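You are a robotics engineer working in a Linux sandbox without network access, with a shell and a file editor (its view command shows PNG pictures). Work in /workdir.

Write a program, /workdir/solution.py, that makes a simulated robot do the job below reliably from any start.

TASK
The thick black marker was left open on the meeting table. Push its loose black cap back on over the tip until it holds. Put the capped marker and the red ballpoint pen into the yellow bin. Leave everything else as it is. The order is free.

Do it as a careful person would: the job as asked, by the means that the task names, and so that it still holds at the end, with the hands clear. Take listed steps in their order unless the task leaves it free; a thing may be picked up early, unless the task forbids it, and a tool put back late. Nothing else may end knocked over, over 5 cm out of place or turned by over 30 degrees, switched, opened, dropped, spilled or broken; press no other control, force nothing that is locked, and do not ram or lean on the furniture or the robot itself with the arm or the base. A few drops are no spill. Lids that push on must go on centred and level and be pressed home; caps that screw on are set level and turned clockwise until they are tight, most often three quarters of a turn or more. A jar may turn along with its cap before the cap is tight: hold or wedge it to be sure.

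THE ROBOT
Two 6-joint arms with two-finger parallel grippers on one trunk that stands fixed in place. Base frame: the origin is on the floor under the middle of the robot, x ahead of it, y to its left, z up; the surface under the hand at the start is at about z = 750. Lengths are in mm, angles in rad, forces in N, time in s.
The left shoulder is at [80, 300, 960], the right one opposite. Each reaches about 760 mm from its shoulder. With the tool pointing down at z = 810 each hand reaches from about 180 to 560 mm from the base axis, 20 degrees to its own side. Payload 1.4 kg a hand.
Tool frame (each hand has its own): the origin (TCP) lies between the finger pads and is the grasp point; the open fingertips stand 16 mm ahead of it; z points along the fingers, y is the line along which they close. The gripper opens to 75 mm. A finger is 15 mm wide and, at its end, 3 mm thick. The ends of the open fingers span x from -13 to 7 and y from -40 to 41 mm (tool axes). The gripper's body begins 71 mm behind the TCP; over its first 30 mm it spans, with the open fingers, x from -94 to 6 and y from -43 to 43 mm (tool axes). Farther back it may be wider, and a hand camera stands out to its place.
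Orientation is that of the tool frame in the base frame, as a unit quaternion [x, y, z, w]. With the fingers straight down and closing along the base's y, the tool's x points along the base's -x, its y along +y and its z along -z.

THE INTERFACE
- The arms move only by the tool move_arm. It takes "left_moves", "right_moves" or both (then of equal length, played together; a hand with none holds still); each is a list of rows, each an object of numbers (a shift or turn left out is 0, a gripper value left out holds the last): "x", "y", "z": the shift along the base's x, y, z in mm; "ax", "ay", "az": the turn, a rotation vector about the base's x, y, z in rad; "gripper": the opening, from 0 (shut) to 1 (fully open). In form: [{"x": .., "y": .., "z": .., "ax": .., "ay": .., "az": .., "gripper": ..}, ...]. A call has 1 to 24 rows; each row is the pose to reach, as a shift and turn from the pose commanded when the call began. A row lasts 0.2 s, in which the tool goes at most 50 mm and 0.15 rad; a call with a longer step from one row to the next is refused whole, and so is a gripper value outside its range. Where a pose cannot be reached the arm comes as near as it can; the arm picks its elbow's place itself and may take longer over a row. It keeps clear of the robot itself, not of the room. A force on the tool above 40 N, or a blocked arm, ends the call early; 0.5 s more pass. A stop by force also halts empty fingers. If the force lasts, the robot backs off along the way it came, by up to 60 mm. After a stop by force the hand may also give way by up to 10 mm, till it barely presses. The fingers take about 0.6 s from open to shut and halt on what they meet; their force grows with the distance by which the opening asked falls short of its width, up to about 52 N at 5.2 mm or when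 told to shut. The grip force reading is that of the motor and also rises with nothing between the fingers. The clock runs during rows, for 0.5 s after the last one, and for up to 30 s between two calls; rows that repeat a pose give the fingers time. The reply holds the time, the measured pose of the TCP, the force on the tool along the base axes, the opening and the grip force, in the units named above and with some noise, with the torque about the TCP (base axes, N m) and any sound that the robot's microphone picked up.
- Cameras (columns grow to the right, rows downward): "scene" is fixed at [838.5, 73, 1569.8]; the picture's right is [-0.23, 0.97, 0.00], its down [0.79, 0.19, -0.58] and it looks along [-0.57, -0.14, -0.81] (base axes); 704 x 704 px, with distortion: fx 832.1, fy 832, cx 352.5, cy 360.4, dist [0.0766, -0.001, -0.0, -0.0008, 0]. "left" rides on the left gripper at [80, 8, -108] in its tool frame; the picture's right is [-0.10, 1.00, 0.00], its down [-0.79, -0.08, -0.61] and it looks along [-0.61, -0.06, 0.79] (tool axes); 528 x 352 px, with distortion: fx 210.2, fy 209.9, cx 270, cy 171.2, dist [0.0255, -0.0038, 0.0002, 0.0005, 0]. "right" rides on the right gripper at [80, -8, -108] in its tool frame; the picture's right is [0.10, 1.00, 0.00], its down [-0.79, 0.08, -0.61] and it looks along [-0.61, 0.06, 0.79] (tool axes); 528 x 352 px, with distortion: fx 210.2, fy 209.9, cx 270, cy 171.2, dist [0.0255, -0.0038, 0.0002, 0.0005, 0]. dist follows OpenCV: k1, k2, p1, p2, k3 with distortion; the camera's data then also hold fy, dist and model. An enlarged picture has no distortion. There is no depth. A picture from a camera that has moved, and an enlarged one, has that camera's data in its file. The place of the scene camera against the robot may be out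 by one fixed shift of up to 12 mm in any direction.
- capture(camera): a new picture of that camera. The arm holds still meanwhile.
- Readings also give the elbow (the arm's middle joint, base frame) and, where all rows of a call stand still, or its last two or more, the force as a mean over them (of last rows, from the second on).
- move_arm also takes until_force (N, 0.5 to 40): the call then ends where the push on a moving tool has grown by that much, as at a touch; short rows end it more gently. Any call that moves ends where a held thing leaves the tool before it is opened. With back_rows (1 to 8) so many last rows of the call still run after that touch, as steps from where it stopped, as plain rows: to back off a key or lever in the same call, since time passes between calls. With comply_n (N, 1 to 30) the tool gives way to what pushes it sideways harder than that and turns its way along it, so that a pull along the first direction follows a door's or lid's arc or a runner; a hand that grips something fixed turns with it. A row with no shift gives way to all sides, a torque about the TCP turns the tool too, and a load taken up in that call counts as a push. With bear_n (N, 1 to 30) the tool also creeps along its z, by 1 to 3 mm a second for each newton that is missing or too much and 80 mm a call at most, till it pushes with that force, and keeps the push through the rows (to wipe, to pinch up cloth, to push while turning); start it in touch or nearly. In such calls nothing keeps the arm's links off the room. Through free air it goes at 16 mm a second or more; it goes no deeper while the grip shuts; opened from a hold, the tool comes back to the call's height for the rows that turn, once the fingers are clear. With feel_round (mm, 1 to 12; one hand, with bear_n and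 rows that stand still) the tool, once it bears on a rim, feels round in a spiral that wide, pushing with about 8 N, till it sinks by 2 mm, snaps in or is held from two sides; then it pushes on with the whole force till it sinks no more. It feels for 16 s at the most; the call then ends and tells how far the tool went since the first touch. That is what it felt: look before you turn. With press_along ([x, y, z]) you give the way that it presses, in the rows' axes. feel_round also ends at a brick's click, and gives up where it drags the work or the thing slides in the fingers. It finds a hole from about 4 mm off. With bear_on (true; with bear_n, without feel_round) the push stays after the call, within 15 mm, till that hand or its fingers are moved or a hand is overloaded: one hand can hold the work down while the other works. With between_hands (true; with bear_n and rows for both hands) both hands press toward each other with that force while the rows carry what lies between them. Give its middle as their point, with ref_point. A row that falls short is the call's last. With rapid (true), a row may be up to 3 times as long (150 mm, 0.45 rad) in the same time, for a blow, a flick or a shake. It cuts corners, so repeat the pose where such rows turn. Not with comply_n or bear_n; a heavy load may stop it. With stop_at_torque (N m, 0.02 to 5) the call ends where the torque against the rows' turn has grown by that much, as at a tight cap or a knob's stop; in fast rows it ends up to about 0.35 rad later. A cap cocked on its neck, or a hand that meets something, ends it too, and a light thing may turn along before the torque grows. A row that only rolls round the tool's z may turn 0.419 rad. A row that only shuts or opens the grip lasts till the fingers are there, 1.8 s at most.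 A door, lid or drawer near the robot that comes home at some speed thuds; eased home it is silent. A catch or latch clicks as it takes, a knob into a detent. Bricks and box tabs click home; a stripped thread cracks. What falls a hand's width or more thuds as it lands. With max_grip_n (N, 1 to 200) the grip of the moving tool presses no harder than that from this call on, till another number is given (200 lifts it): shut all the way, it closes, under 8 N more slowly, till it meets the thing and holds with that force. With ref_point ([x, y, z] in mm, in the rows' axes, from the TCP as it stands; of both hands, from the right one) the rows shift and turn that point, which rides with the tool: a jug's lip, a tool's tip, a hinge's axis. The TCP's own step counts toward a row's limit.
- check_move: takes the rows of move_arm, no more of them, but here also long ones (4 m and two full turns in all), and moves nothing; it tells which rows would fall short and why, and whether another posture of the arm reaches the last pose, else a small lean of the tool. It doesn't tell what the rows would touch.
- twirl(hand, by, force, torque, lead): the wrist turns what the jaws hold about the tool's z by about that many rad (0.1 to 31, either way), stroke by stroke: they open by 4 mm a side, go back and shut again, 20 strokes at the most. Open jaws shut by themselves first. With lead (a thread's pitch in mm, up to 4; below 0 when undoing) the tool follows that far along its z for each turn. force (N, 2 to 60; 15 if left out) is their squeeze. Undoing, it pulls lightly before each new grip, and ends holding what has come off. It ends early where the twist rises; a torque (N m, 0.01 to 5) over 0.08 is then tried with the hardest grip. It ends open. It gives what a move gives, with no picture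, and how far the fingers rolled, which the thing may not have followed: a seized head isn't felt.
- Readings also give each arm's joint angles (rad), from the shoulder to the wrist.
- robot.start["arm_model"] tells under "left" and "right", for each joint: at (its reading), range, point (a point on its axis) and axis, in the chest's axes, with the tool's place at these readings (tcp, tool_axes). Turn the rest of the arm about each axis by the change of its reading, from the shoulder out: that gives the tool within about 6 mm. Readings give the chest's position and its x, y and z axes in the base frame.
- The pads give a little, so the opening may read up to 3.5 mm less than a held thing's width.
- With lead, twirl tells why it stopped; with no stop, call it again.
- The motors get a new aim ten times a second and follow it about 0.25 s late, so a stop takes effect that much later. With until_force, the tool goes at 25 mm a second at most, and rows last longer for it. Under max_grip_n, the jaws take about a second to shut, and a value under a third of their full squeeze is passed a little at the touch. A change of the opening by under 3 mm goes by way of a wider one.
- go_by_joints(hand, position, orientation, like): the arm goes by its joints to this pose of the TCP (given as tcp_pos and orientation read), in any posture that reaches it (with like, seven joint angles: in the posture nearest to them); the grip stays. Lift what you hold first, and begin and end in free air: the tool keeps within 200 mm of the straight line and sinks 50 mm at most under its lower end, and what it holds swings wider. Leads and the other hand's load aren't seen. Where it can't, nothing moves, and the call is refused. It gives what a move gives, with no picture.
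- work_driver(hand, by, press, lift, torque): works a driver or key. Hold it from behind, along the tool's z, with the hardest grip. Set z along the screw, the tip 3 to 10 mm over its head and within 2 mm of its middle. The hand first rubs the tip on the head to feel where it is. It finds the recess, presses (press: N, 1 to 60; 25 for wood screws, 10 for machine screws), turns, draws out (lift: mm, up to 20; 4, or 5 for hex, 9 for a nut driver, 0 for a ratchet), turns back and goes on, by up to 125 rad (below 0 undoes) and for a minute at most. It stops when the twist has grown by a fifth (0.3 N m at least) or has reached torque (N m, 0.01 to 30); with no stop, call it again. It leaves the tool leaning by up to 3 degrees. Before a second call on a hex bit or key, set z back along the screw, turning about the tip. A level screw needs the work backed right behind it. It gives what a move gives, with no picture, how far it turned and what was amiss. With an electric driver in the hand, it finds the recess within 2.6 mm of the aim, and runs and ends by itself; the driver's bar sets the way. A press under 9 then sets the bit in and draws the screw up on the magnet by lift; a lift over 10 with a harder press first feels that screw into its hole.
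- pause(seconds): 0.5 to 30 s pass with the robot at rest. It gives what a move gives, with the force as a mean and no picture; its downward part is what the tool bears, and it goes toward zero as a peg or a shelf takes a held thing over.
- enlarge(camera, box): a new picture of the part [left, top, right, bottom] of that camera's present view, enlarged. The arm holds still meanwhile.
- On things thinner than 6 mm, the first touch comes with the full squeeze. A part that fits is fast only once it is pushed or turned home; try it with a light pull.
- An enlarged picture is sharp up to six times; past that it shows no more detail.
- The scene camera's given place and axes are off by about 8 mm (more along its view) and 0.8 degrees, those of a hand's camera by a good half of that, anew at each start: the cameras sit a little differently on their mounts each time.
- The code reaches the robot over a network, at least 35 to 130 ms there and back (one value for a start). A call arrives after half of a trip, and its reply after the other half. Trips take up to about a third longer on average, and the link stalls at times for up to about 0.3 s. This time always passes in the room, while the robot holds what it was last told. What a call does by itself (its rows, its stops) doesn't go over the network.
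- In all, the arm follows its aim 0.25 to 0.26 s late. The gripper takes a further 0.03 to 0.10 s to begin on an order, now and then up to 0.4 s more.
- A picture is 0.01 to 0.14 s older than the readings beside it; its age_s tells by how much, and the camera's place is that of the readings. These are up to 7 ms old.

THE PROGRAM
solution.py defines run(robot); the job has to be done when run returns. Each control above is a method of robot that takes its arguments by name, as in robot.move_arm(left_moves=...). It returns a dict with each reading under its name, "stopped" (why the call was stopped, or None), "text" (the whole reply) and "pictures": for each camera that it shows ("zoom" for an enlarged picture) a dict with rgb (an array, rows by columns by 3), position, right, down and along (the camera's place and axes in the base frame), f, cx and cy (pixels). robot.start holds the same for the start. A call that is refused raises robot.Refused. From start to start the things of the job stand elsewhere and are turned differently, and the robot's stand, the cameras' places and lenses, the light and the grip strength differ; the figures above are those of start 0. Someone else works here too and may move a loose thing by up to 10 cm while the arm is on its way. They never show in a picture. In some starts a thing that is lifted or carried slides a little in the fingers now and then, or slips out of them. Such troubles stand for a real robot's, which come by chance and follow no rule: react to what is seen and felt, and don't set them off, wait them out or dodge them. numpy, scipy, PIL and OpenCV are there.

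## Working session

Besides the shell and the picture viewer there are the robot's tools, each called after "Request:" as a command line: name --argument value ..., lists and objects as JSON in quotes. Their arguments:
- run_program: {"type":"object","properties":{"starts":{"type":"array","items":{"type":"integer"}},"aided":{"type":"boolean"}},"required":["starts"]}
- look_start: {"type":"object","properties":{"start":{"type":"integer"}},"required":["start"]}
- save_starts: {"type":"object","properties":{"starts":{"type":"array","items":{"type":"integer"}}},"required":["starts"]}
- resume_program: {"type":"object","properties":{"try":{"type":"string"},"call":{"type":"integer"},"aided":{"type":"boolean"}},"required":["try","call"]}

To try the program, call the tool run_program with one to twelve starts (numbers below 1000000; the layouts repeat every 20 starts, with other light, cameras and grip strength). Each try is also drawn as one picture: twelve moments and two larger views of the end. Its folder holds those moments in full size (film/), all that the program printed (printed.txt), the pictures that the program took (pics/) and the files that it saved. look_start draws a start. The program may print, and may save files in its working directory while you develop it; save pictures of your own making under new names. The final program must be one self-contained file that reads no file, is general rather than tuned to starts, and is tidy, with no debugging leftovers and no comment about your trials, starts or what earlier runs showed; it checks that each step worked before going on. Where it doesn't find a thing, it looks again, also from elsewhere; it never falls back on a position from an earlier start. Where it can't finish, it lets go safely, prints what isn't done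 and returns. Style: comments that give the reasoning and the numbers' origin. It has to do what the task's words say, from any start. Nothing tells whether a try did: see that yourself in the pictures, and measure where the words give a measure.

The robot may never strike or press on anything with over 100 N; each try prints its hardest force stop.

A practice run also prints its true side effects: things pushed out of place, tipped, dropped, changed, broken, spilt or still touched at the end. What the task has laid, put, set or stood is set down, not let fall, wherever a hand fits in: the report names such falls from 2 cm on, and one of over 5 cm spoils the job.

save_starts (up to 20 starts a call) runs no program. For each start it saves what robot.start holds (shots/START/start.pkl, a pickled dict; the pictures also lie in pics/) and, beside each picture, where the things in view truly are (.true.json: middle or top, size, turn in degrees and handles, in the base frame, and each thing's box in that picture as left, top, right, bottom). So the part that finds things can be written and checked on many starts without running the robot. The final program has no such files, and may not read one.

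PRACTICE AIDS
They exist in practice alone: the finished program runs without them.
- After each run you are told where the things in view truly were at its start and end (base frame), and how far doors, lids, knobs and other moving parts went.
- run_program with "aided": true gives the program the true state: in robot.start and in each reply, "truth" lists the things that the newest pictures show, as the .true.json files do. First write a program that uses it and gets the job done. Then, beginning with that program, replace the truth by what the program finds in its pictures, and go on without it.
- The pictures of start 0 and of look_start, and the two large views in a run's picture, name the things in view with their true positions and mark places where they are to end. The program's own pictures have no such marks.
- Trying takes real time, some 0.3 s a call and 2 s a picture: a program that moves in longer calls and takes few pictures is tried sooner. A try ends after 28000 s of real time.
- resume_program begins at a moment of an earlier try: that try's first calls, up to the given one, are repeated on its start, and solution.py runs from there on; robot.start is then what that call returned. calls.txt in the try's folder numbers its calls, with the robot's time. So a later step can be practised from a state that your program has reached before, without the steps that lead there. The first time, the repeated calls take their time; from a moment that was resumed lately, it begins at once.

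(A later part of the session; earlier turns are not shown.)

```bash
cd /workdir && wc -l src/*.py && cat src/10_geometry.py src/20_shapes.py
```

```text
  133 src/10_geometry.py
   66 src/20_shapes.py
  262 src/30_vision.py
  154 src/35_search.py
  110 src/40_arms.py
  239 src/50_rig.py
  202 src/60_plans.py
  137 src/70_join.py
  343 src/80_job.py
 1646 total
import collections
import itertools

import cv2
import numpy as np
from scipy.spatial.distance import cdist
from scipy.spatial.transform import Rotation

X, Y, Z = np.eye(3)
rad = np.radians
TABLE = 750.0  # height of the table top, as given


# ---------------------------------------------------------------- geometry

def unit(v):
    v = np.asarray(v, float)
    return v / np.maximum(np.linalg.norm(v, axis=-1, keepdims=True), 1e-9)


def turn(w):
    """The rotation matrix of a rotation vector, or a stack of them."""
    w = np.asarray(w, float)
    if w.ndim == 1:
        return cv2.Rodrigues(w.reshape(3, 1))[0]
    return Rotation.from_rotvec(w.reshape(-1, 3)).as_matrix().reshape(w.shape + (3,))


def turn_about(axis, angle):
    return turn(np.asarray(angle, float)[..., None] * axis)


def rotate(R, v):
    return (R @ np.asarray(v, float)[..., None])[..., 0]


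def turn_vector(R):
    return Rotation.from_matrix(R).as_rotvec()


def turn_onto(a, b):
    """The smallest rotation that takes direction a onto direction b."""
    return turn(unit(np.cross(a, b)) * np.arctan2(np.linalg.norm(np.cross(a, b)), np.dot(a, b)))


def level(heading):
    return np.stack([np.cos(heading), np.sin(heading), 0.0 * heading], -1)


def heading_of(v):
    return np.arctan2(v[..., 1], v[..., 0])


def wrap(angle):
    return (angle + np.pi) % (2 * np.pi) - np.pi


def across(v, axis):
    """The part of v that is square to the unit vector axis."""
    return v - axis * np.dot(v, axis)


def lattice(*axes):
    return np.array(list(itertools.product(*axes)), float)


def box(xs, ys, zs):
    return lattice(xs, ys, zs)


def span(half, step):
    n = int(round(half / step))
    return np.arange(-n, n + 1) * step


class Pose:
    """A rigid placement, or a stack of them. Calling it maps points; a * b chains two."""

    def __init__(self, p=(0, 0, 0), R=None):
        self.p = np.array(p, float)
        self.R = np.eye(3) if R is None else np.array(R, float)
        if self.p.ndim > 1 or self.R.ndim > 2:
            stack = np.broadcast_shapes(self.p.shape[:-1], self.R.shape[:-2])
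            self.p, self.R = np.broadcast_to(self.p, stack + (3,)), np.broadcast_to(self.R, stack + (3, 3))

    def __call__(self, points):
        points = np.asarray(points, float)
        return points @ self.R.swapaxes(-1, -2) + (self.p[..., None, :] if points.ndim > 1 else self.p)

    def __mul__(self, other):
        return Pose(self.p + rotate(self.R, other.p), self.R @ other.R)

    def __getitem__(self, index):
        return Pose(self.p[index], self.R[index])

    def inverse(self):
        back = self.R.swapaxes(-1, -2)
        return Pose(-rotate(back, self.p), back)

    def shifted(self, d):
        return Pose(self.p + d, self.R)

    def turned(self, R, about):
        return Pose(about + rotate(R, self.p - about), R @ self.R)

    def toward(self, other, share):
        w = turn_vector(other.R @ self.R.T)
        return Pose(self.p + share * (other.p - self.p), turn(share * w) @ self.R)

    def off(self, other):
        """Distance (mm) and angle (rad) to another pose."""
        return np.linalg.norm(other.p - self.p), np.linalg.norm(turn_vector(other.R @ self.R.T))

    @property
    def axis(self):
        """Pens, marker and cap have their length along their own x."""
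        return self.R[..., 0]


def pose_along(p, axis, side):
    """A pose with its x along axis and its y as near to side as can be."""
    x = unit(axis)
    y = unit(across(np.asarray(side, float), x))
    return Pose(p, np.column_stack([x, y, np.cross(x, y)]))


def stack(poses):
    return Pose([pose.p for pose in poses], [pose.R for pose in poses])


def angle_about(axis, a, b):
    """The angle from a to b, seen along axis."""
    return np.arctan2(np.cross(a, b) @ axis, (a * b).sum(-1) - (a @ axis) * (b @ axis))


# ---------------------------------------------------------------- shapes
# Sizes (mm) are measured in enlarged pictures. Each shape is a list of convex parts.

def lathe(*profile):
    """The corners of a round convex part along x, from (x, radius) pairs."""
    a = np.arange(24) * np.pi / 12
    return np.vstack([np.column_stack([np.full(24, x), r * np.cos(a), r * np.sin(a)]) for x, r in profile])


class Shape:
    def __init__(self, colour, parts, blank=(), rings=(), ends=(0, 0), radius=0.0):
        self.colour = colour  # what sets it off from the table
        self.parts = list(parts)
        self.blank = list(blank)  # parts whose own outline cannot be relied on
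        self.rings = rings  # (x, way to the bright side) of the label's borders
        self.ends, self.radius = ends, radius


# Marker: x runs from the butt (-68) to the nib (68); the barrel ends in a shoulder at x = 33.
SHOULDER, NIB = 33.0, 68.0
BARREL = [lathe((-68, 7.0), (-67, 7.7), (-50.5, 7.7)), lathe((-5.9, 8.4), (SHOULDER, 8.4))]
LABEL = dict(blank=[lathe((-50.5, 8.4), (-5.9, 8.4))], rings=((-48.8, 1), (-5.9, -1)))
POINT = [lathe((SHOULDER, 6.6), (47.5, 6.6), (56, 3.7)), lathe((56, 3.7), (60, 3.3)),
         lathe((60, 2.4), (63.5, 2.4), (NIB, 1.0))]
MARKER = Shape("black", BARREL + POINT, ends=(-68, NIB), radius=8.4, **LABEL)
# Cap: x runs from the closed end (-21) to the mouth (21); its clip lies on its +y side.
MOUTH = 21.0
CAP_BODY = lathe((-21, 7.6), (-19, 8.5), (-16, 9), (MOUTH, 9))
CAP_CLIP = box((-13, 16.5), (10.7, 11.9), (-2, 2))
CAP = Shape("black", [CAP_BODY], ends=(-21, MOUTH), radius=9.0)
CAP_WITH_CLIP = Shape("black", [CAP_BODY, CAP_CLIP], ends=CAP.ends, radius=9.0)
# Seated, the cap's mouth rests on the shoulder.
CAPPED = Shape("black", BARREL + [CAP_BODY * [-1, 1, 1] + (SHOULDER + MOUTH) * X],
               ends=(-68, SHOULDER + 2 * MOUTH), radius=8.4, **LABEL)
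# Pen: x runs from the button to the tip.
PEN = Shape("red", [lathe((-65, 4.6), (13, 5.0), (47, 5.2), (65, 1.8)), lathe((-74, 2.8), (-65, 2.8))],
            ends=(-74, 65), radius=5.0)
# Bin: x runs toward its low front, z up from the table.
BIN_FLOOR = 6.0
BIN = Shape("yellow", [
    np.vstack([box((-101, 90), (-74, 74), (0,)), box((-101, 79), (-76, 76), (97,)), box((116,), (-76, 76), (47,))]),
    box((-107, 79), (-80, 80), (97, 110)), box((-120, -107), (-78, 78), (107, 110)),
    np.vstack([box((79,), (-80, 80), (97, 110)), box((120,), (-80, 80), (47, 53))])])

# The hand, in tool axes. A finger's y is counted outward from its pad.
FINGER_EDGE = np.array([[4.8, 16.1, -29.9], [5.1, 7.8, -10.4], [5.3, 3.0, 15.8], [5.9, 1.8, 16.0],
                        [4.5, 0, 16.9], [-8.1, 0, 15.8], [-31.8, 0, -18.6]])  # as its own camera sees it
FINGER = [np.vstack([FINGER_EDGE[1:6], [[-9, 3, 16], [5, 0, -10.4], [-26, 0, -10.4], [-26, 4, -10.4]]]),
          np.array([[5, 0, -10.4], [5.1, 7.8, -10.4], [-26, 0, -10.4], [-26, 4, -10.4], [5, 0, -71],
                    [5, 30, -60], [5, 30, -71], [-70, 0, -50], [-94, 0, -62], [-94, 12, -71]])]
PAD = np.array([-2.0, 0, 8])  # where the pads hold a lying thing
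TIP_CORNERS = box((-9, 5), (0,), (16,))
PALM = [box((-94, 7), (-46, 46), (-92, -62)), box((-100, -12), (-34, 34), (-230, -92))]
CAMERA_AT = {"left": np.array([80, 8, -108.0]), "right": np.array([80, -8, -108.0])}
CAMERA_AXES = {"left": [[-0.0978, 0.9952, 0], [-0.7870, -0.0773, -0.6121], [-0.6092, -0.0599, 0.7908]],
               "right": [[0.0978, 0.9952, 0], [-0.7870, 0.0773, -0.6121], [-0.6092, 0.0599, 0.7908]]}


def finger_points(points, gap, side):
    return (points + Y * gap / 2) * [1, side, 1]


def hand_parts(gap):
    return [finger_points(part, gap, side) for part in FINGER for side in (-1, 1)] + PALM
```

```bash
cd /workdir && cat src/30_vision.py src/35_search.py
```

```text
# ---------------------------------------------------------------- pictures

NEAR = 15.0  # a camera sees nothing nearer than this


def sample(image, uv):
    """Bilinear values of a picture at any array of pixel places."""
    flat = uv.reshape(-1, 2).astype(np.float32)
    flat = np.pad(flat, ((0, -len(flat) % 1024), (0, 0))).reshape(-1, 1024, 2)
    out = cv2.remap(image, flat, None, cv2.INTER_LINEAR, borderMode=cv2.BORDER_REPLICATE)
    count = uv.size // 2
    return out.reshape(flat.shape[0] * 1024, -1)[:count].reshape(uv.shape[:-1] + (-1,))


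class View:
    """A picture with the pose of its camera, which may be off by about tilt rad round a pivot."""

    def __init__(self, picture, camera, pivot, tilt):
        self.rgb = np.asarray(picture["rgb"], np.float32)
        self.position, self.axes, self.pivot, self.tilt = camera.p, camera.R.T, pivot, tilt
        self.f = np.array([picture["f"], picture.get("fy", picture["f"])], float)
        self.centre = np.array([picture["cx"], picture["cy"]], float)
        self.k = np.array(picture.get("dist", (0, 0))[:2], float)
        self.free = np.ones(self.rgb.shape[:2], np.uint8)  # pixels that nothing known hides
        self.free[[0, 1, -2, -1]] = self.free[:, [0, 1, -2, -1]] = 0
        self.layers = {}
        self.ground = TABLE  # the height of what the things in it lie on

    def depth(self, points):
        return (points - self.position) @ self.axes[2]

    def distort(self, xy):
        r2 = np.minimum((xy ** 2).sum(-1, keepdims=True), 3.0)  # the lens model ends outside the picture
        return self.centre + self.f * xy * (1 + self.k[0] * r2 + self.k[1] * r2 ** 2)

    def project(self, points):
        q = (np.asarray(points, float) - self.position) @ self.axes.T
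        return self.distort(q[..., :2] / np.maximum(q[..., 2:], NEAR))

    def rays(self, uv):
        xy = seen = (np.asarray(uv, float) - self.centre) / self.f
        for _ in range(5):
            r2 = (xy ** 2).sum(-1, keepdims=True)
            xy = seen / (1 + self.k[0] * r2 + self.k[1] * r2 ** 2)
        return unit(xy @ self.axes[:2] + self.axes[2])

    def on_plane(self, uv, z):
        d = self.rays(uv)
        return self.position + d * (z - self.position[2]) / np.minimum(d[..., 2:], -1e-3)

    def scale(self, point):
        """Pixels per mm at a point."""
        return self.f[0] / max(self.depth(point), 30.0)

    def frame(self, points, margin):
        """A box of the picture's own shape round these points and margin mm more, or None if it gains little."""
        size = np.array(self.free.shape[::-1])
        uv = np.clip(self.project(points), 0, size)
        share = max((np.ptp(uv, axis=0) + 2 * margin * self.scale(points.mean(0))) / size)
        half = size * max(share, 1 / 5) / 2  # enlarging stays sharp up to six times
        middle = np.clip((uv.min(0) + uv.max(0)) / 2, half, size - half)
        return [int(v) for v in np.r_[middle - half, middle + half]] if share < 0.85 else None

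    def hide(self, parts, margin):
        """Leave out the pixels that these convex parts cover, and margin mm round them."""
        for part in parts:
            q = (part - self.position) @ self.axes.T
            q = (q[:, None] + margin * box((-1, 1), (-1, 1), (0,))).reshape(-1, 3)
            a, b = q[q[:, 2] > NEAR, None], q[q[:, 2] <= NEAR]  # cut off what lies behind the camera
            q = np.vstack([a[:, 0], (a + (b - a) * (a[..., 2:] - NEAR) / (a - b)[..., 2:]).reshape(-1, 3)])
            if len(q):
                uv = np.rint(self.distort(q[:, :2] / q[:, 2:])).astype(np.int32)
                cv2.fillConvexPoly(self.free, cv2.convexHull(uv), 0)

    def hide_balls(self, centres, radii):
        for centre, radius, uv in zip(centres, radii, self.project(centres)):
            if self.depth(centre) > radius:
                cv2.circle(self.free, tuple(int(v) for v in uv), int(radius * self.scale(centre)), 0, -1)

    def shows(self, uv):
        h, w = self.free.shape
        return self.free[np.clip(np.rint(uv[..., 1]), 0, h - 1).astype(int),
                         np.clip(np.rint(uv[..., 0]), 0, w - 1).astype(int)] > 0

    def layer(self, colour, blur):
        """Ratios and logarithms of the colours, which the light changes little."""
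        key = colour, max(0.5, round(blur * 2) / 2)
        if key not in self.layers:
            r, g, b = cv2.split(cv2.GaussianBlur(self.rgb, (0, 0), key[1]))
            if colour == "black":  # brightness, and two hues for where the black plastic shines
                image = cv2.merge([np.log(np.maximum(np.maximum(r, g), b) + 8),
                                   1.5 * np.log((g + 20) / (r + 20)), 0.7 * np.log((b + 20) / (g + 20))])
            elif colour == "red":
                image = np.maximum(2 * (r - g) / (r + g + b + 20), 0)
            else:
                image = np.maximum(3 * (np.minimum(r, 1.3 * g) - b) / (r + g + b + 20) - 0.3, 0)
            self.layers[key] = image
        return self.layers[key]

    def contrast(self, colour, inside, outside, blur):
        """How much the pairs of pixels look like a thing of that colour before something else."""
        image = self.layer(colour, blur)
        d = sample(image, outside) - sample(image, inside)
        if colour != "black":
            return np.maximum(-d[..., 0], 0)
        brighter = np.maximum(d[..., 0], -0.25 * d[..., 0])
        return np.sqrt(brighter ** 2 + d[..., 1] ** 2 + d[..., 2] ** 2)

    def edge(self, colour, uv, normal, reach):
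        return self.contrast(colour, uv - reach * normal, uv + reach * normal, reach / 1.5)


def outline(view, shape, pose, spacing):
    """Points (own axes) about spacing mm apart on a shape's outline, and their outward normals in the picture."""
    parts = shape.parts + shape.blank
    pixels = [view.project(pose(part)) for part in parts]
    hulls = [cv2.convexHull(uv.astype(np.float32), returnPoints=False).ravel() for uv in pixels]
    sides = []
    for uv, hull in zip(pixels, hulls):
        d = np.roll(uv[hull], -1, axis=0) - uv[hull]
        sides.append((uv[hull], unit(np.column_stack([d[:, 1], -d[:, 0]])), np.linalg.norm(d, axis=1)))
    step = spacing * view.scale(pose.p)
    # Only its ends tell where along itself a slender thing lies, so they get more points.
    lengthwise = unit(np.diff(view.project(pose([-X, X])), axis=0)[0])
    stress = np.ptp(shape.ends) / (4 * shape.radius) if shape.radius else 0.0
    points, normals = [], []
    for i, part in enumerate(shape.parts):
        corners, (_, normal, length) = part[hulls[i]], sides[i]
        length = length * (1 + stress * (normal @ lengthwise) ** 4)
        run = np.r_[0, np.cumsum(length)]
        at = np.arange(step / 2, run[-1], max(step, run[-1] / 400))
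        k = np.minimum(np.searchsorted(run, at) - 1, len(length) - 1)
        share = ((at - run[k]) / np.maximum(length[k], 1e-9))[:, None]
        P = corners[k] + share * (np.roll(corners, -1, axis=0)[k] - corners[k])
        probe = view.project(pose(P)) + 0.3 * step * normal[k]
        keep = view.depth(pose(P)) > 20
        for j, (start, n, _) in enumerate(sides):
            if j != i:
                keep &= (probe @ n.T - (start * n).sum(1)).max(1) > 0
        points.append(P[keep])
        normals.append(normal[k][keep])
    facing = pose.inverse()(view.position)
    for x, way in shape.rings:
        a = np.arctan2(facing[2], facing[1]) + span(0.7, spacing / shape.radius / 2)
        P = np.column_stack([np.full(len(a), x), shape.radius * np.cos(a), shape.radius * np.sin(a)])
        points.append(P)
        normals.append(unit(view.project(pose(P + way * X)) - view.project(pose(P))))
    return np.vstack(points), np.vstack(normals)


class Fit:
    """A shape laid over a picture: score is the mean strength of its outline (0 to 1), seen the share in view."""

    def __init__(self, values, pose, score, seen):
        self.values, self.pose, self.score, self.seen = values, pose, score, seen


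def fit(view, colour, trace, place, start, sigma, shifts, coarse, tries=3):
    """Find the values for which an outline lies best on the picture's edges.

    place(values) gives the pose and trace(pose) the outline; sigma tells how far each value may stray
    from start. The shifts from start are tried first, with edges blurred to coarse mm. The best few are
    then drawn to the nearest edges by least squares, searching ever closer round the outline.
    """
    start, sigma = np.array(start, float), np.array(sigma, float)
    nudge = np.minimum(sigma, 1.0) * 1e-2
    scale = view.scale(place(start).p)
    fine = max(1.3, 0.12 * coarse * scale)

    def slopes(values, points):
        here = place(values)(points)
        return here, np.array([(place(values + d)(points) - here) / d.sum() for d in np.diag(nudge)])

    def rate(uv, normals, reach):
        shown = view.shows(uv)
        strength = np.tanh(view.edge(colour, uv, normals, reach) / 0.35) * shown
        return strength.sum(-1) / np.maximum(shown.sum(-1), 1), shown.mean(-1)

    points, normals = trace(place(start))
    if len(points) < 8:
        return None
    few = slice(None, None, max(1, len(points) // 90))
    here, slope = slopes(start, points[few])
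    score, seen = rate(view.project(here + np.tensordot(shifts, slope, 1)), normals[few], max(1.3, coarse * scale))
    # What is hidden counts as a weak edge, so that a sliver in view cannot win.
    merit = score * seen + 0.3 * (1 - seen) - 0.01 * ((shifts / sigma) ** 2).sum(1)
    best, best_merit = None, -np.inf
    for _ in range(tries):
        top = merit.argmax()
        if merit[top] == -np.inf:
            break
        values = start + shifts[top]
        merit[np.abs(np.tensordot(shifts - shifts[top], slope[:, ::6], 1)).max((1, 2)) < 2.5 * coarse] = -np.inf
        for search in np.array([1.5, 1.0, 0.7, 0.5, 0.35, 0.25]) * coarse * scale + 1.0:
            points, normals = trace(place(values))
            here, lean = slopes(values, points)
            uv = view.project(here)
            along = np.linspace(-search, search, 17)
            strength = view.edge(colour, uv[:, None] + along[:, None] * normals[:, None], normals[:, None],
                                 max(fine, search / 4))
            peak = np.clip((strength * np.exp(-0.35 * (along / search) ** 2)).argmax(1), 1, 15)
            a, b, c = (strength[np.arange(len(uv)), peak + d] for d in (-1, 0, 1))
            miss = along[peak] + np.clip((c - a) / np.maximum(4 * b - 2 * a - 2 * c, 1e-6), -1, 1) * search / 8
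            trust = np.tanh(b / 0.35) ** 2 * view.shows(uv)
            J = ((view.project(here + lean * nudge[:, None, None]) - uv) * normals).sum(-1).T / nudge
            change = np.zeros(len(start))
            for _ in range(4):
                # Neighbouring points err alike, so each counts as if it were some pixels unsure.
                weight = trust / (1 + ((miss - J @ change) / (0.35 * search)) ** 2) ** 2 / (1.5 * fine) ** 2
                change = np.linalg.solve((J.T * weight) @ J + np.diag(sigma ** -2),
                                         J.T @ (weight * miss) - (values - start) / sigma ** 2)
            values = values + change
        pose = place(values)
        points, normals = trace(pose)
        # Shiny plastic mirrors the table along its rim, so the verdict looks some way to either side.
        score, seen = rate(view.project(pose(points)), normals, max(1.5 * fine, 0.8 * scale))
        total = score * seen + 0.3 * (1 - seen) - 0.01 * (((values - start) / sigma) ** 2).sum()
        if total > best_merit:
            best, best_merit = Fit(values, pose, float(score), float(seen)), total
    return best


def fit_camera_shift(view, gap):
    """How far the fingers lie from where a hand's camera (view in tool axes) expects them."""
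    points, ahead = [], []
    for side in (-1, 1):
        corners = finger_points(FINGER_EDGE, gap, side)[::side]
        for a, b in zip(corners[:-1], corners[1:]):
            for share in np.linspace(0.1, 0.9, 8):
                points.append(a + share * (b - a))
                ahead.append(points[-1] + 0.01 * (b - a))
    points, ahead = np.array(points), np.array(ahead)

    def trace(pose):
        d = view.project(pose(ahead)) - view.project(pose(points))
        return points, unit(np.column_stack([-d[:, 1], d[:, 0]]))

    # The mounts are given as off by about 4.5 mm; the search spans more than twice that.
    shifts = lattice(span(10, 1), span(10, 1), span(12, 3)) @ view.axes
    return fit(view, "black", trace, Pose, np.zeros(3), [6, 6, 6], shifts, 1.2)


def fit_in_air(view, shape, guess, side, pivot, slack, coarse):
    """Fit a round thing near its guessed pose.

    slack holds how far it may be off: in mm along itself, toward side and square to both, then in rad
    about side and about that third direction. The turns go round pivot.
    """
    frame = pose_along(pivot, guess.axis, side).R

    def place(v):
        return guess.turned(turn(frame @ (0, v[3], v[4])), pivot).shifted(frame @ v[:3])

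    # Only what moves the outline much in the picture needs to be searched.
    reach = np.abs(np.array(shape.ends) - (pivot - guess.p) @ guess.axis).max()
    sight = unit(pivot - view.position) @ frame
    shown = np.sqrt(1 - sight[[0, 1, 2, 2, 1]] ** 2) * [1, 1, 1, reach / 2, reach / 2]
    shifts = lattice(*[span(half, coarse / max(share, 0.1)) for half, share in zip(slack, shown)])
    return fit(view, shape.colour, lambda pose: outline(view, shape, pose, 1.0), place, np.zeros(5),
               np.maximum(slack, [1.5, 1.5, 1.5, 0.03, 0.03]), shifts, coarse)


# ---------------------------------------------------------------- finding things on the table

UPRIGHT = pose_along((0, 0, 0), -Z, X).R  # the cap on its mouth, with its clip toward the heading
WORK_AREA = (150, 780), (-520, 520)  # x and y within which an arm can pick a thing up


def resting(shape, x, y, heading, standing=False, ground=TABLE):
    """The pose of a shape that lies, or stands, on the table."""
    height = ground + (MOUTH if standing else shape.radius)
    return Pose(np.stack(np.broadcast_arrays(x, y, height), -1),
                turn_about(Z, heading) @ (UPRIGHT if standing else np.eye(3)))


def is_standing(pose):
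    return abs(pose.axis[2]) > 0.7


def fit_on_table(view, shape, guess, slack, swing, coarse, tries=3, tilt=(0, 0)):
    """Fit a shape near its guessed pose, within slack mm and swing rad. The result's pose is the level one.

    tilt is the camera's tilt against its reading, if an earlier fit has shown it.
    """
    def level_pose(v):
        return Pose(guess.p + v[:3], turn(v[3] * Z) @ guess.R)

    def place(v):  # to a camera that is tilted against its reading, the table seems tilted
        return level_pose(v).turned(turn((v[4], v[5], 0)), view.pivot)

    reach = max(abs(shape.ends[0]), 20) if shape.radius else 120
    # From close by, a long thing's length in the picture depends much on the hand's height.
    heights = span(8, 4) if view.position[2] - TABLE < 200 and reach > 30 else [0]
    shifts = lattice(span(slack, coarse), span(slack, coarse), heights, span(swing, 1.5 * coarse / reach), [0], [0])
    # A hand's height reads up to 7 mm off.
    sigma = [2 * slack, 2 * slack, 4, max(2 * swing, 1e-3), view.tilt, view.tilt]
    found = fit(view, shape.colour, lambda pose: outline(view, shape, pose, reach / 40 + 0.5), place,
                np.r_[0, 0, 0, 0, tilt], sigma, shifts, coarse, tries)
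    if found:
        found.seeming, found.pose = found.pose, level_pose(found.values)
    return found


def rod_merits(view, shape, poses):
    """A quick test of many poses of a round thing: does it stand out along both sides and at both ends?"""
    sight = unit(poses.p - view.position)
    side = unit(np.cross(poses.axis, sight))[:, None]
    ahead = np.cross(sight[:, None], side)  # the way its axis runs in the picture
    cos = np.abs((poses.axis * sight).sum(-1))[:, None, None]
    low, high = shape.ends
    stations = np.r_[-59, np.linspace(2, high - 22, 5)] if shape.rings else np.linspace(low + 6, high - 6, 6)
    blur = 1.3 * view.scale(np.median(poses.p, 0))

    def test(inside, *outsides):
        inside, outsides = view.project(inside), [view.project(o) for o in outsides]
        strength = np.min([view.contrast(shape.colour, inside, o, blur) for o in outsides], 0)
        shown = np.all([view.shows(uv) for uv in [inside] + outsides], 0)
        return np.where(shown, np.tanh(strength / 0.4), 0.3).mean(1)

    middle = poses(stations[:, None] * X)
    merit = test(middle, middle + side * (shape.radius + 5), middle - side * (shape.radius + 5))
    beyond = ahead * np.sign((ahead[:, 0] * poses.axis).sum(-1))[:, None, None] * (6 + shape.radius * cos)
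    ends = test(poses([(low + 5) * X, (high - 7) * X]), poses([low * X, high * X]) + beyond * [[-1], [1]])
    if shape.rings:  # the white label between the black parts
        return 0.45 * merit + 0.2 * ends + 0.35 * test(poses([-59 * X, 3 * X]), poses([-42 * X, -12 * X]),
                                                       poses([-34 * X, -22 * X]))
    return 0.6 * merit + 0.4 * ends


def spot(view, shape, near=None):
    """All that looks like this shape on the table (within near = (place, mm), if given), the best first."""
    image = view.layer(shape.colour, 1.0)
    image = -image[..., 0] if shape.colour == "black" else image
    size = int(30 * view.f[0] / (view.position[2] - TABLE)) | 1  # only what is narrower than this is of interest
    image = cv2.morphologyEx(image, cv2.MORPH_TOPHAT, np.ones((size, size), np.uint8))
    pixels = np.argwhere((image > 0.3) & (view.free > 0))[:, ::-1]
    guesses = []
    for standing in (False, True) if shape is CAP else (False,):
        height = resting(shape, 0, 0, 0, standing, view.ground).p[2]
        seeds = np.unique(np.rint(view.on_plane(pixels, height)[:, :2] / 3.5) * 3.5, axis=0)
        seeds = seeds[np.all([(seeds[:, i] > lo) & (seeds[:, i] < hi) for i, (lo, hi) in enumerate(WORK_AREA)], 0)]
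        if near is not None:
            seeds = seeds[np.linalg.norm(seeds - near[0][:2], axis=1) < near[1]]
        if not len(seeds):
            continue
        seeds = seeds[::len(seeds) // 4000 + 1]
        headings = [0.0] if standing else np.arange(12) * np.pi / 12 if shape is CAP else np.arange(60) * np.pi / 30
        # A seed on the marker is taken as the middle of its black barrel.
        tried = [resting(shape, *seeds.T, h, standing, view.ground) * Pose(-15 * X * bool(shape.rings))
                 for h in headings]
        merits = np.array([rod_merits(view, shape, poses) for poses in tried])
        for _ in range(3):
            h, k = np.unravel_index(merits.argmax(), merits.shape)
            if merits[h, k] < 0.5:
                break
            guesses.append((merits[h, k], tried[h][k]))
            merits[:, np.linalg.norm(seeds - seeds[k], axis=1) < 0.6 * shape.ends[1] + 10] = 0
    found = []
    for merit, guess in guesses:
        coarse = max(2.0, 1.3 / view.scale(guess.p))
        swing = 0 if is_standing(guess) else 0.25 if shape is CAP else 0.06
        result = fit_on_table(view, shape, guess, 6 if shape is CAP else 12, swing, coarse, 1)
        if result and result.seen > 0.45:
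            result.score = (result.score + merit) / 2
            spine = view.project(result.seeming(np.outer(np.linspace(*shape.ends, 20), X)))
            if shape is PEN or sample(view.layer("red", 1.0), spine).mean() < 0.3:  # the pen is dark too
                found.append(result)
    return sorted(found, key=lambda result: -result.score)


def spot_bin(view):
    """The bin: first the pose whose shadow best covers the yellow patch, then its outline."""
    yellow = ((view.layer("yellow", 1.0) > 0.35) & (view.free > 0)).astype(np.uint8)
    yellow = cv2.morphologyEx(yellow, cv2.MORPH_OPEN, np.ones((7, 7), np.uint8))  # pencils are too thin
    pixels = np.argwhere(yellow)[::7, ::-1]
    if len(pixels) < 200:
        return None
    middle = np.median(view.on_plane(pixels, TABLE + 55), 0)
    patch, free = yellow[::4, ::4] > 0, view.free[::4, ::4] > 0
    corners = np.vstack(BIN.parts)

    def overlaps(places):
        out = []
        for uv in view.project(resting(BIN, *places.T)(corners)) / 4:
            shadow = np.zeros(patch.shape, np.uint8)
            cv2.fillConvexPoly(shadow, cv2.convexHull(np.rint(np.clip(uv, -2000, 2000)).astype(np.int32)), 1)
            shadow = (shadow > 0) & free
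            out.append((shadow & patch).sum() / (shadow | patch).sum())
        return np.array(out)

    places = lattice(middle[0] + span(75, 25), middle[1] + span(75, 25), np.arange(24) * np.pi / 12)
    first = places[overlaps(places).argmax()]
    best = None
    for quarter in range(4):  # turned by a quarter or a half, the bin looks much the same
        place = first + [0, 0, quarter * np.pi / 2]
        for step in (12, 5):
            places = place + lattice(span(2 * step, step), span(2 * step, step), span(step / 60, step / 120))
            place = places[overlaps(places).argmax()]
        found = fit_on_table(view, BIN, resting(BIN, *place), 10, 0.05, 5.0, 1)
        if found and found.seen > 0.25 and (best is None or found.score > best.score):
            best = found
    return best


def spot_clutter(view):
    """Places on the table where something small lies: what differs from the median of its surroundings."""
    size = int(40 * view.f[0] / (view.position[2] - TABLE)) | 1
    picture = cv2.GaussianBlur(view.rgb, (0, 0), 1.0)
    ground = cv2.medianBlur(picture.astype(np.uint8), size).astype(np.float32)
    odd = np.abs(np.log((picture + 10) / (ground + 10))).max(2) > 0.4
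    yellow = cv2.morphologyEx((view.layer("yellow", 1.0) > 0.2).astype(np.uint8), cv2.MORPH_OPEN, np.ones((7, 7)))
    pixels = np.argwhere(odd & (view.free > 0) & (cv2.dilate(yellow, np.ones((11, 11))) == 0))[:, ::-1]
    places = np.unique(np.rint(view.on_plane(pixels, TABLE + 4) / 10) * 10, axis=0)
    return places[np.all([(places[:, i] > lo) & (places[:, i] < hi) for i, (lo, hi) in enumerate(WORK_AREA)], 0)]
```

```bash
cd /workdir && cat src/40_arms.py src/50_rig.py
```

```text
# ---------------------------------------------------------------- the arms and the room round them

MOVING_JOINTS = [0, 1, 3, 4, 5, 6]  # the third of the seven readings is a stand-in
OTHER = {"left": "right", "right": "left"}
SIDE = {"left": 1, "right": -1}
PLATE = box((-40, 178), (-420, 420), (825, 893))  # what the arms stand on, measured in the scene pictures
COLUMN = box((-35, 75), (-45, 45), (893, 1700))


class Arm:
    """Kinematics from the given arm model: a swivel, three parallel hinges, a side hinge and a roll."""

    def __init__(self, model, chest):
        self.at = np.array(model["at"])[MOVING_JOINTS]
        self.range = np.array(model["range"])[MOVING_JOINTS]
        self.axes = unit(np.array(model["axis"])[MOVING_JOINTS])
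        self.points = np.array(model["point"])[MOVING_JOINTS] + chest
        self.tool = Pose(np.array(model["tcp"]) + chest,
                         Rotation.from_matrix(np.array(model["tool_axes"]).T).as_matrix())
        # The last two axes meet in the wrist.
        self.wrist = self.points[5] + self.axes[5] * ((self.points[4] - self.points[5]) @ self.axes[5])

    def forward(self, joints):
        pose = Pose()
        for axis, point, angle in zip(self.axes, self.points, np.moveaxis(joints - self.at, -1, 0)):
            pose = pose * Pose().turned(turn_about(axis, angle), point)
        return pose * self.tool

    def solve(self, tool):
        """For tool poses: the joints, how far (rad) they stay from their limits, and balls that cover the arm."""
        swivel_axis, hinge, _, _, side_axis, roll_axis = self.axes
        foot, shoulder, elbow, knuckle, housing, _ = self.points
        wrist = tool(self.tool.inverse()(self.wrist))
        swivel = angle_about(swivel_axis, self.wrist - foot, wrist - foot)
        back = turn_about(swivel_axis, -swivel)
        rest = back @ tool.R @ self.tool.R.T
        pointing = rotate(rest, roll_axis)
        zero = np.arctan2(hinge @ roll_axis, hinge @ np.cross(side_axis, roll_axis))
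        way = np.sign(np.cos(zero))
        side = way * (np.arcsin(np.clip(pointing @ hinge, -1, 1)) - np.arcsin(hinge @ roll_axis))
        side_turn = turn_about(side_axis, side)
        pitch = angle_about(hinge, rotate(side_turn, roll_axis), pointing)
        pitch_turn = turn_about(hinge, pitch)
        roll = angle_about(roll_axis, side_axis, rotate((pitch_turn @ side_turn).swapaxes(-1, -2) @ rest, side_axis))
        goal = foot + rotate(back, wrist - foot) - rotate(pitch_turn, self.wrist - knuckle) - shoulder
        upper, fore = elbow - shoulder, knuckle - elbow
        a, b, c = np.linalg.norm(upper), np.linalg.norm(fore), np.linalg.norm(goal, axis=-1)
        bend = np.arccos(np.clip((c * c - a * a - b * b) / (2 * a * b), -1, 1)) - angle_about(hinge, upper, fore)
        lift = angle_about(hinge, upper + rotate(turn_about(hinge, bend), fore), goal)
        joints = self.at + wrap(np.stack([swivel, lift, bend, pitch - lift - bend, side, roll], -1))
        spare = np.minimum(joints - self.range[:, 0], self.range[:, 1] - joints).min(-1)
        spare = np.minimum(spare, (a + b - c) / 80)  # near full stretch, count 8 mm of reach as 0.1 rad
        elbow_now = shoulder + rotate(turn_about(hinge, lift), upper)
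        centres = [shoulder + 0 * goal, (shoulder + elbow_now) / 2]
        centres += [elbow_now + share * (shoulder + goal - elbow_now) for share in (0, 0.25, 0.5, 0.75, 1)]
        centres.append(shoulder + goal + rotate(pitch_turn, housing - knuckle))
        centres = np.stack(centres, -2) - foot
        return joints, spare, foot + centres @ back


ARM_RADII = np.array([60, 50, 55, 45, 45, 45, 50, 44.0])


def hand_balls(hand, gap):
    """Balls (x, y, z, radius; tool axes) that cover a hand. The first eight are the fingertips."""
    tips = [[x, y, z, 1.5] for x, y, z in ((5, 1.5, 14.5), (-9, 1.5, 14.5), (2, 3, 0), (-17, 2, 0))]
    finger = [[0, 5, -15, 5], [-28, 3, -15, 3], [0, 11, -30, 6], [-40, 3, -28, 4], [0, 18, -45, 7],
              [-58, 4, -42, 4], [0, 25, -62, 7], [-30, 12, -45, 6], [-88, 7, -62, 6], [-45, 18, -62, 7]]
    balls = [[x, side * (y + gap / 2), z, r] for x, y, z, r in tips + finger for side in (-1, 1)]
    balls += [[x, y, -81, 10] for x in np.linspace(-84, -4, 5) for y in np.linspace(-33, 33, 4)
              if abs(x + 44) > 30 or abs(y) > 30]
    balls += [[x, y, z, 3] for x in (-91, 3) for y in (-40, 40) for z in (-74, -88)]
    balls += [[-44, 0, z, 31] for z in (-105, -125, -145, -165)] + [[-88, 0, -112, 18]]
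    camera = CAMERA_AT[hand] + [7, 0, -9]  # a cube of 22 mm on a boom
    balls += [[*camera, 18]] + [[*(camera + share * ([-20, 0, -125] - camera)), 7] for share in np.arange(2, 9) / 9]
    return np.array(balls, float)


def thing_balls(shape):
    xs = np.linspace(shape.ends[0] + 5, shape.ends[1] - 5, 7)
    return np.column_stack([xs, 0 * xs, 0 * xs, 0 * xs + shape.radius])


def box_distance(points, corners):
    return np.linalg.norm(np.maximum(np.maximum(corners.min(0) - points, points - corners.max(0)), 0), axis=-1)


def bin_distance(points, bin_pose, enter):
    """Distance to the bin, which counts as solid unless the hand is to enter it. Overhangs reach the table."""
    x, y, z = np.moveaxis((points - bin_pose.p) @ bin_pose.R, -1, 0)
    top = np.maximum(z - 110, 0.81 * (x - 79) + 0.58 * (z - 110))  # the sides slope down to the low front
    gaps = np.stack([np.maximum(-120 - x, x - 120), np.abs(y) - 80, top])
    outside = np.linalg.norm(np.maximum(gaps, 0), axis=0) + np.minimum(gaps.max(0), 0)
    if not enter:
        return outside
    front = np.where(z < 60, 0.85 * (83 + 0.6 * np.maximum(z, 0) - x), np.hypot(116 - x, z - 55) * np.sign(116 - x))
    return np.maximum(outside, np.minimum(np.minimum(x + 101, 72 - np.abs(y)), front))


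def in_bin(point, bin_pose):
    x, y, _ = bin_pose.inverse()(point)
    return -103 < x < 110 and abs(y) < 75


def hand_over(heading, lean=0.0, tip=0.0):
    """Tool axes with the camera's side toward heading. Lean swings the fingers that way, tip swings them sideways."""
    down = np.diag([1.0, -1.0, -1.0])
    return turn_about(Z, heading) @ turn_about(X, tip) @ turn_about(Y, -np.asarray(lean)) @ down


# ---------------------------------------------------------------- moving and looking

OPEN = 75.0  # the gripper's full opening
CARRY = 45.0  # nothing loose on the table, but the bin, is higher than the standing cap
AMPLE = 25.0  # clearance (mm) that covers the errors of a hand's reading and of what it has seen
ENOUGH = 8.0  # the least clearance that a hand is sent into, once its own camera has seen the place


class Setback(Exception):
    """A step has not worked; the job takes stock and tries again."""


class Item:
    def __init__(self, name, shape):
        self.name, self.shape = name, shape
        self.pose = None  # where it was last seen or let go


class Hand:
    def __init__(self, name, start):
        self.name = name
        self.arm = Arm(start["arm_model"][name], np.array(start["chest position"]))
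        self.item = None  # what it holds
        self.grasp = None  # the pose of that in tool axes
        self.read(start)
        self.home = self.pose
        mount = Rotation.from_matrix(np.array(CAMERA_AXES[name]).T).as_matrix()
        self.mount = Pose(CAMERA_AT[name], mount)
        fingers = fit_camera_shift(View(start["pictures"][name], self.mount, np.zeros(3), 0.0), self.gap)
        if fingers and fingers.score > 0.7:
            self.mount = self.mount.shifted(-fingers.values)

    def read(self, reply):
        orientation = Rotation.from_quat(reply[self.name + "_orientation"]).as_matrix()
        self.pose = Pose(reply[self.name + "_tcp_pos"], orientation)
        self.gap = reply[self.name + "_finger_gap"]

    @property
    def held(self):
        return self.pose * self.grasp

    @property
    def load(self):
        return (self.item.shape, self.grasp) if self.item else None

    def balls(self, tools, gap, load):
        """Centres and radii of the balls that cover load, hand and arm, and the joints' spare way."""
        balls = hand_balls(self.name, gap)
        if load:
            carried = thing_balls(load[0])
            balls = np.vstack([np.column_stack([load[1](carried[:, :3]), carried[:, 3]]), balls])
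        _, spare, arm = self.arm.solve(tools)
        return np.concatenate([tools(balls[:, :3]), arm], -2), np.r_[balls[:, 3], ARM_RADII], spare


def line(a, b, step):
    """Poses from a to b. A row may go 50 mm and 0.15 rad."""
    distance, angle = a.off(b)
    count = int(max(1, np.ceil(distance / step), np.ceil(angle / 0.125)))
    return [a.toward(b, k / count) for k in range(1, count + 1)]


def row(start, pose):
    values = np.r_[pose.p - start.p, turn_vector(pose.R @ start.R.T)]
    return dict(zip(("x", "y", "z", "ax", "ay", "az"), values.tolist()))


class Rig:
    """The robot, with what is known of the room round it."""

    def __init__(self, robot):
        self.robot = robot
        self.hands = [Hand(name, robot.start) for name in ("left", "right")]
        self.lenses = robot.start["pictures"]
        scene = self.lenses["scene"]
        self.scene = Pose(scene["position"], np.column_stack([scene[k] for k in ("right", "down", "along")]))
        self.bin = None
        self.heard = ""
        self.random = np.random.default_rng(0)  # so that a second try at something is not the same as the first

    def other(self, hand):
        return self.hands[hand is self.hands[0]]

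    def note(self, reply):
        self.heard += "".join(text for text in reply["text"].splitlines() if text.startswith("heard"))
        for hand in self.hands:
            hand.read(reply)

    def move(self, hand, rows, **options):
        """Play rows, and check that they ran to their end and that all that was held still is."""
        reply = self.robot.move_arm(**{hand.name + "_moves": rows}, **options)
        self.note(reply)
        if reply["stopped"] and any(each.item for each in self.hands):
            self.note(self.robot.pause(seconds=0.5))  # fingers that have lost their load need time to shut
        for each in self.hands:
            if each.item and each.gap < each.item.shape.radius:
                item, each.item.pose, each.item = each.item, each.held, None
                raise Setback(f"the {item.name} slipped out of the {each.name} hand")
        if reply["stopped"]:
            raise Setback(f"the {hand.name} arm was stopped: {reply['stopped']}")

    def send(self, hand, way, step=30.0, gap=None):
        """Follow a list of poses. Rows count from the reading, so what the soft arm lags is made up next time."""
        while way:
            poses = [hand.pose]
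            for pose in way:
                poses += line(poses[-1], pose, step)
            now, way = poses[1:24], poses[24:]
            rows = [row(hand.pose, pose) for pose in (now if way else now + now[-1:])]  # one more, to come to rest
            if gap is not None:
                rows[0]["gripper"] = gap / OPEN
            self.move(hand, rows)
            distance, angle = hand.pose.off(now[-1])
            if distance > 35 or angle > 0.25:  # several times what the soft joints account for
                raise Setback(f"the {hand.name} arm does not get where it is sent")

    def settle(self, hand, goal, within=1.5, step=15.0, tries=3):
        """Go straight to a pose; the joints' friction leaves errors that take a correction or two."""
        for _ in range(tries):
            distance, angle = hand.pose.off(goal)
            if distance < within and angle < within / 80:
                break
            self.send(hand, [goal], step)

    def grip(self, hand, gap):
        self.move(hand, [{"gripper": min(gap / OPEN, 1.0)}] * 2)

    def room(self, hand, tools, gap, load=None, low=False, other=None):
        """The least clearance (mm) at poses of the tool; 0.1 rad before a joint's limit counts as 10 mm.

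        With low, the hand is at work: it may enter the bin, and fingertips and load may meet the table.
        other is the other hand's (centres, radii), if that is not to be taken as parked.
        """
        centres, radii, spare = hand.balls(tools, gap, load)
        height = centres[..., 2] - TABLE + (15 if low else AMPLE - CARRY)
        if low:
            height[..., :8 + 7 * bool(load)] = np.inf
        gaps = np.minimum(height, box_distance(centres, COLUMN))
        gaps[..., :-8] = np.minimum(gaps, box_distance(centres, PLATE))[..., :-8]  # the arm stands on the plate
        if self.bin:
            gaps = np.minimum(gaps, bin_distance(centres, self.bin, low))
        idle = self.other(hand)
        others, other_radii = idle.balls(idle.home, OPEN, None)[:2] if other is None else other
        if len(others):
            near = box_distance(centres, others) < radii + other_radii.max() + 2 * AMPLE
            gaps[near] = np.minimum(gaps[near], (cdist(centres[near], others) - other_radii).min(1, initial=np.inf))
        return np.minimum((gaps - radii).min(-1), 100 * spare)

    def travel(self, hand, goal, gap=None):
        """Go through free air: up if need be, over by the joints (so that the wrist turns the right way), down."""
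        idle = self.other(hand)
        other = idle.balls(idle.pose, idle.gap, idle.load)[:2]

        def route(rise, bulge):
            top = max(hand.pose.p[2], goal.p[2]) + rise
            a, b = (end.shifted(max(top - end.p[2], 0) * Z) for end in (hand.pose, goal))
            first, last = hand.arm.solve(stack([a, b]))[0]
            share = np.linspace(0, 1, 60)[:, None]
            over = hand.arm.forward(first + share * (last - first) + 4 * share * (1 - share) * bulge)
            way = stack([hand.pose.toward(a, k / 8) for k in range(8)] + [over[k] for k in range(60)]
                        + [b.toward(goal, k / 8) for k in range(1, 9)])
            room = self.room(hand, way, max(hand.gap, gap or 0), hand.load, other=other)
            length = np.linalg.norm(np.diff(way.p, axis=0), axis=1).sum()
            return (np.maximum(AMPLE + 5 - room, 0) ** 2).sum() + 0.8 * length, way, room.min(), min(room[0], room[-1])

        routes = [route(rise, 0.0) for rise in (-np.inf, 0, 30, 60, 100, 150)]
        _, way, room, at_ends = min(routes, key=lambda each: each[0])
        if room < min(AMPLE - 10, at_ends - 2):  # try detours
            routes += [route(self.random.uniform(-60, 120), self.random.normal(0, 0.3, 6)) for _ in range(80)]
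            _, way, room, at_ends = min(routes, key=lambda each: each[0])
        if room < min(0, at_ends) - 2:
            raise Setback(f"the {hand.name} hand has no free way")
        stops = [hand.pose]  # as few as keep to the route
        for k in range(1, len(way.p) - 1):
            distance, angle = stops[-1].off(way[k + 1])
            if distance > 36 or angle > 0.125:
                stops.append(way[k])
        self.send(hand, stops[1:] + [goal], 36.0, gap)

    def park(self, hand):
        if hand.pose.off(hand.home)[0] > 20:
            self.travel(hand, hand.home)

    def touch_down(self, hand, goal):
        """Lower the hand till fingertips or load meet the ground, which is expected at goal."""
        self.settle(hand, goal.shifted(10 * Z), within=2.5, step=20.0)
        # A stop on force would be fooled by the joints' friction; a bearing push allows for it.
        self.move(hand, [{"z": 0}] * 8, bear_n=3, press_along=[0, 0, -1])

    def look(self, hand=None, at=None, margin=0.0):
        """A picture of a hand's camera, or else the scene's, enlarged round the points at if these are given.

        What the robot itself covers is left out.
        """
        name = hand.name if hand else "scene"
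        # The scene camera is given as off by 0.8 degrees, a hand by 2 to 6.
        camera = (hand.pose * hand.mount, hand.pose.p, 0.04) if hand else (self.scene, self.scene.p, 0.01)
        zoom = None if at is None else View(self.lenses[name], *camera).frame(at, margin)
        if zoom is None:
            view = View(self.robot.capture(camera=name)["pictures"][name], *camera)
        else:
            view = View(self.robot.enlarge(camera=name, box=zoom)["pictures"]["zoom"], *camera)
        if hand:
            view.hide([hand.pose(part) for part in hand_parts(hand.gap)], 1.0)
        return view

    def look_at_table(self, hand=None, at=None, margin=0.0):
        """As look, but with all of the robot and its loads left out."""
        view = self.look(hand, at, margin)
        view.hide([PLATE, COLUMN], 12)
        for each in self.hands:
            if each is not hand:
                view.hide([each.pose(part) for part in hand_parts(each.gap)], 12)
                centres, radii, _ = each.balls(each.pose, each.gap, each.load)
                view.hide_balls(centres, radii + 12)
            elif each.item:
                view.hide([each.held(part) for part in each.item.shape.parts + each.item.shape.blank], 4)
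        return view

    def refit_grasp(self, hand, view):
        """See how a thing lies in the fingers; they let it slide and swing only in their own plane."""
        pad = hand.pose(PAD)
        pivot = pad - across(pad - hand.held.p, hand.held.axis)
        best = None
        for along, aside, swing in ((3, 1.5, 0.03), (24, 8, 0.4)):
            found = fit_in_air(view, hand.item.shape, hand.held, hand.pose.R[:, 1], pivot,
                               (along, 1, aside, swing, 0.02), 1.5)
            if found and found.seen > 0.1 and found.score > (best.score + 0.05 if best else 0.5):
                best = found
            if best and best.score > 0.9:
                break
        if best:
            hand.grasp = hand.pose.inverse() * best.pose
        return best is not None

    def check_grasp(self, hand):
        return self.refit_grasp(hand, self.look(hand, hand.held(np.outer(hand.item.shape.ends, X)), 30))
```

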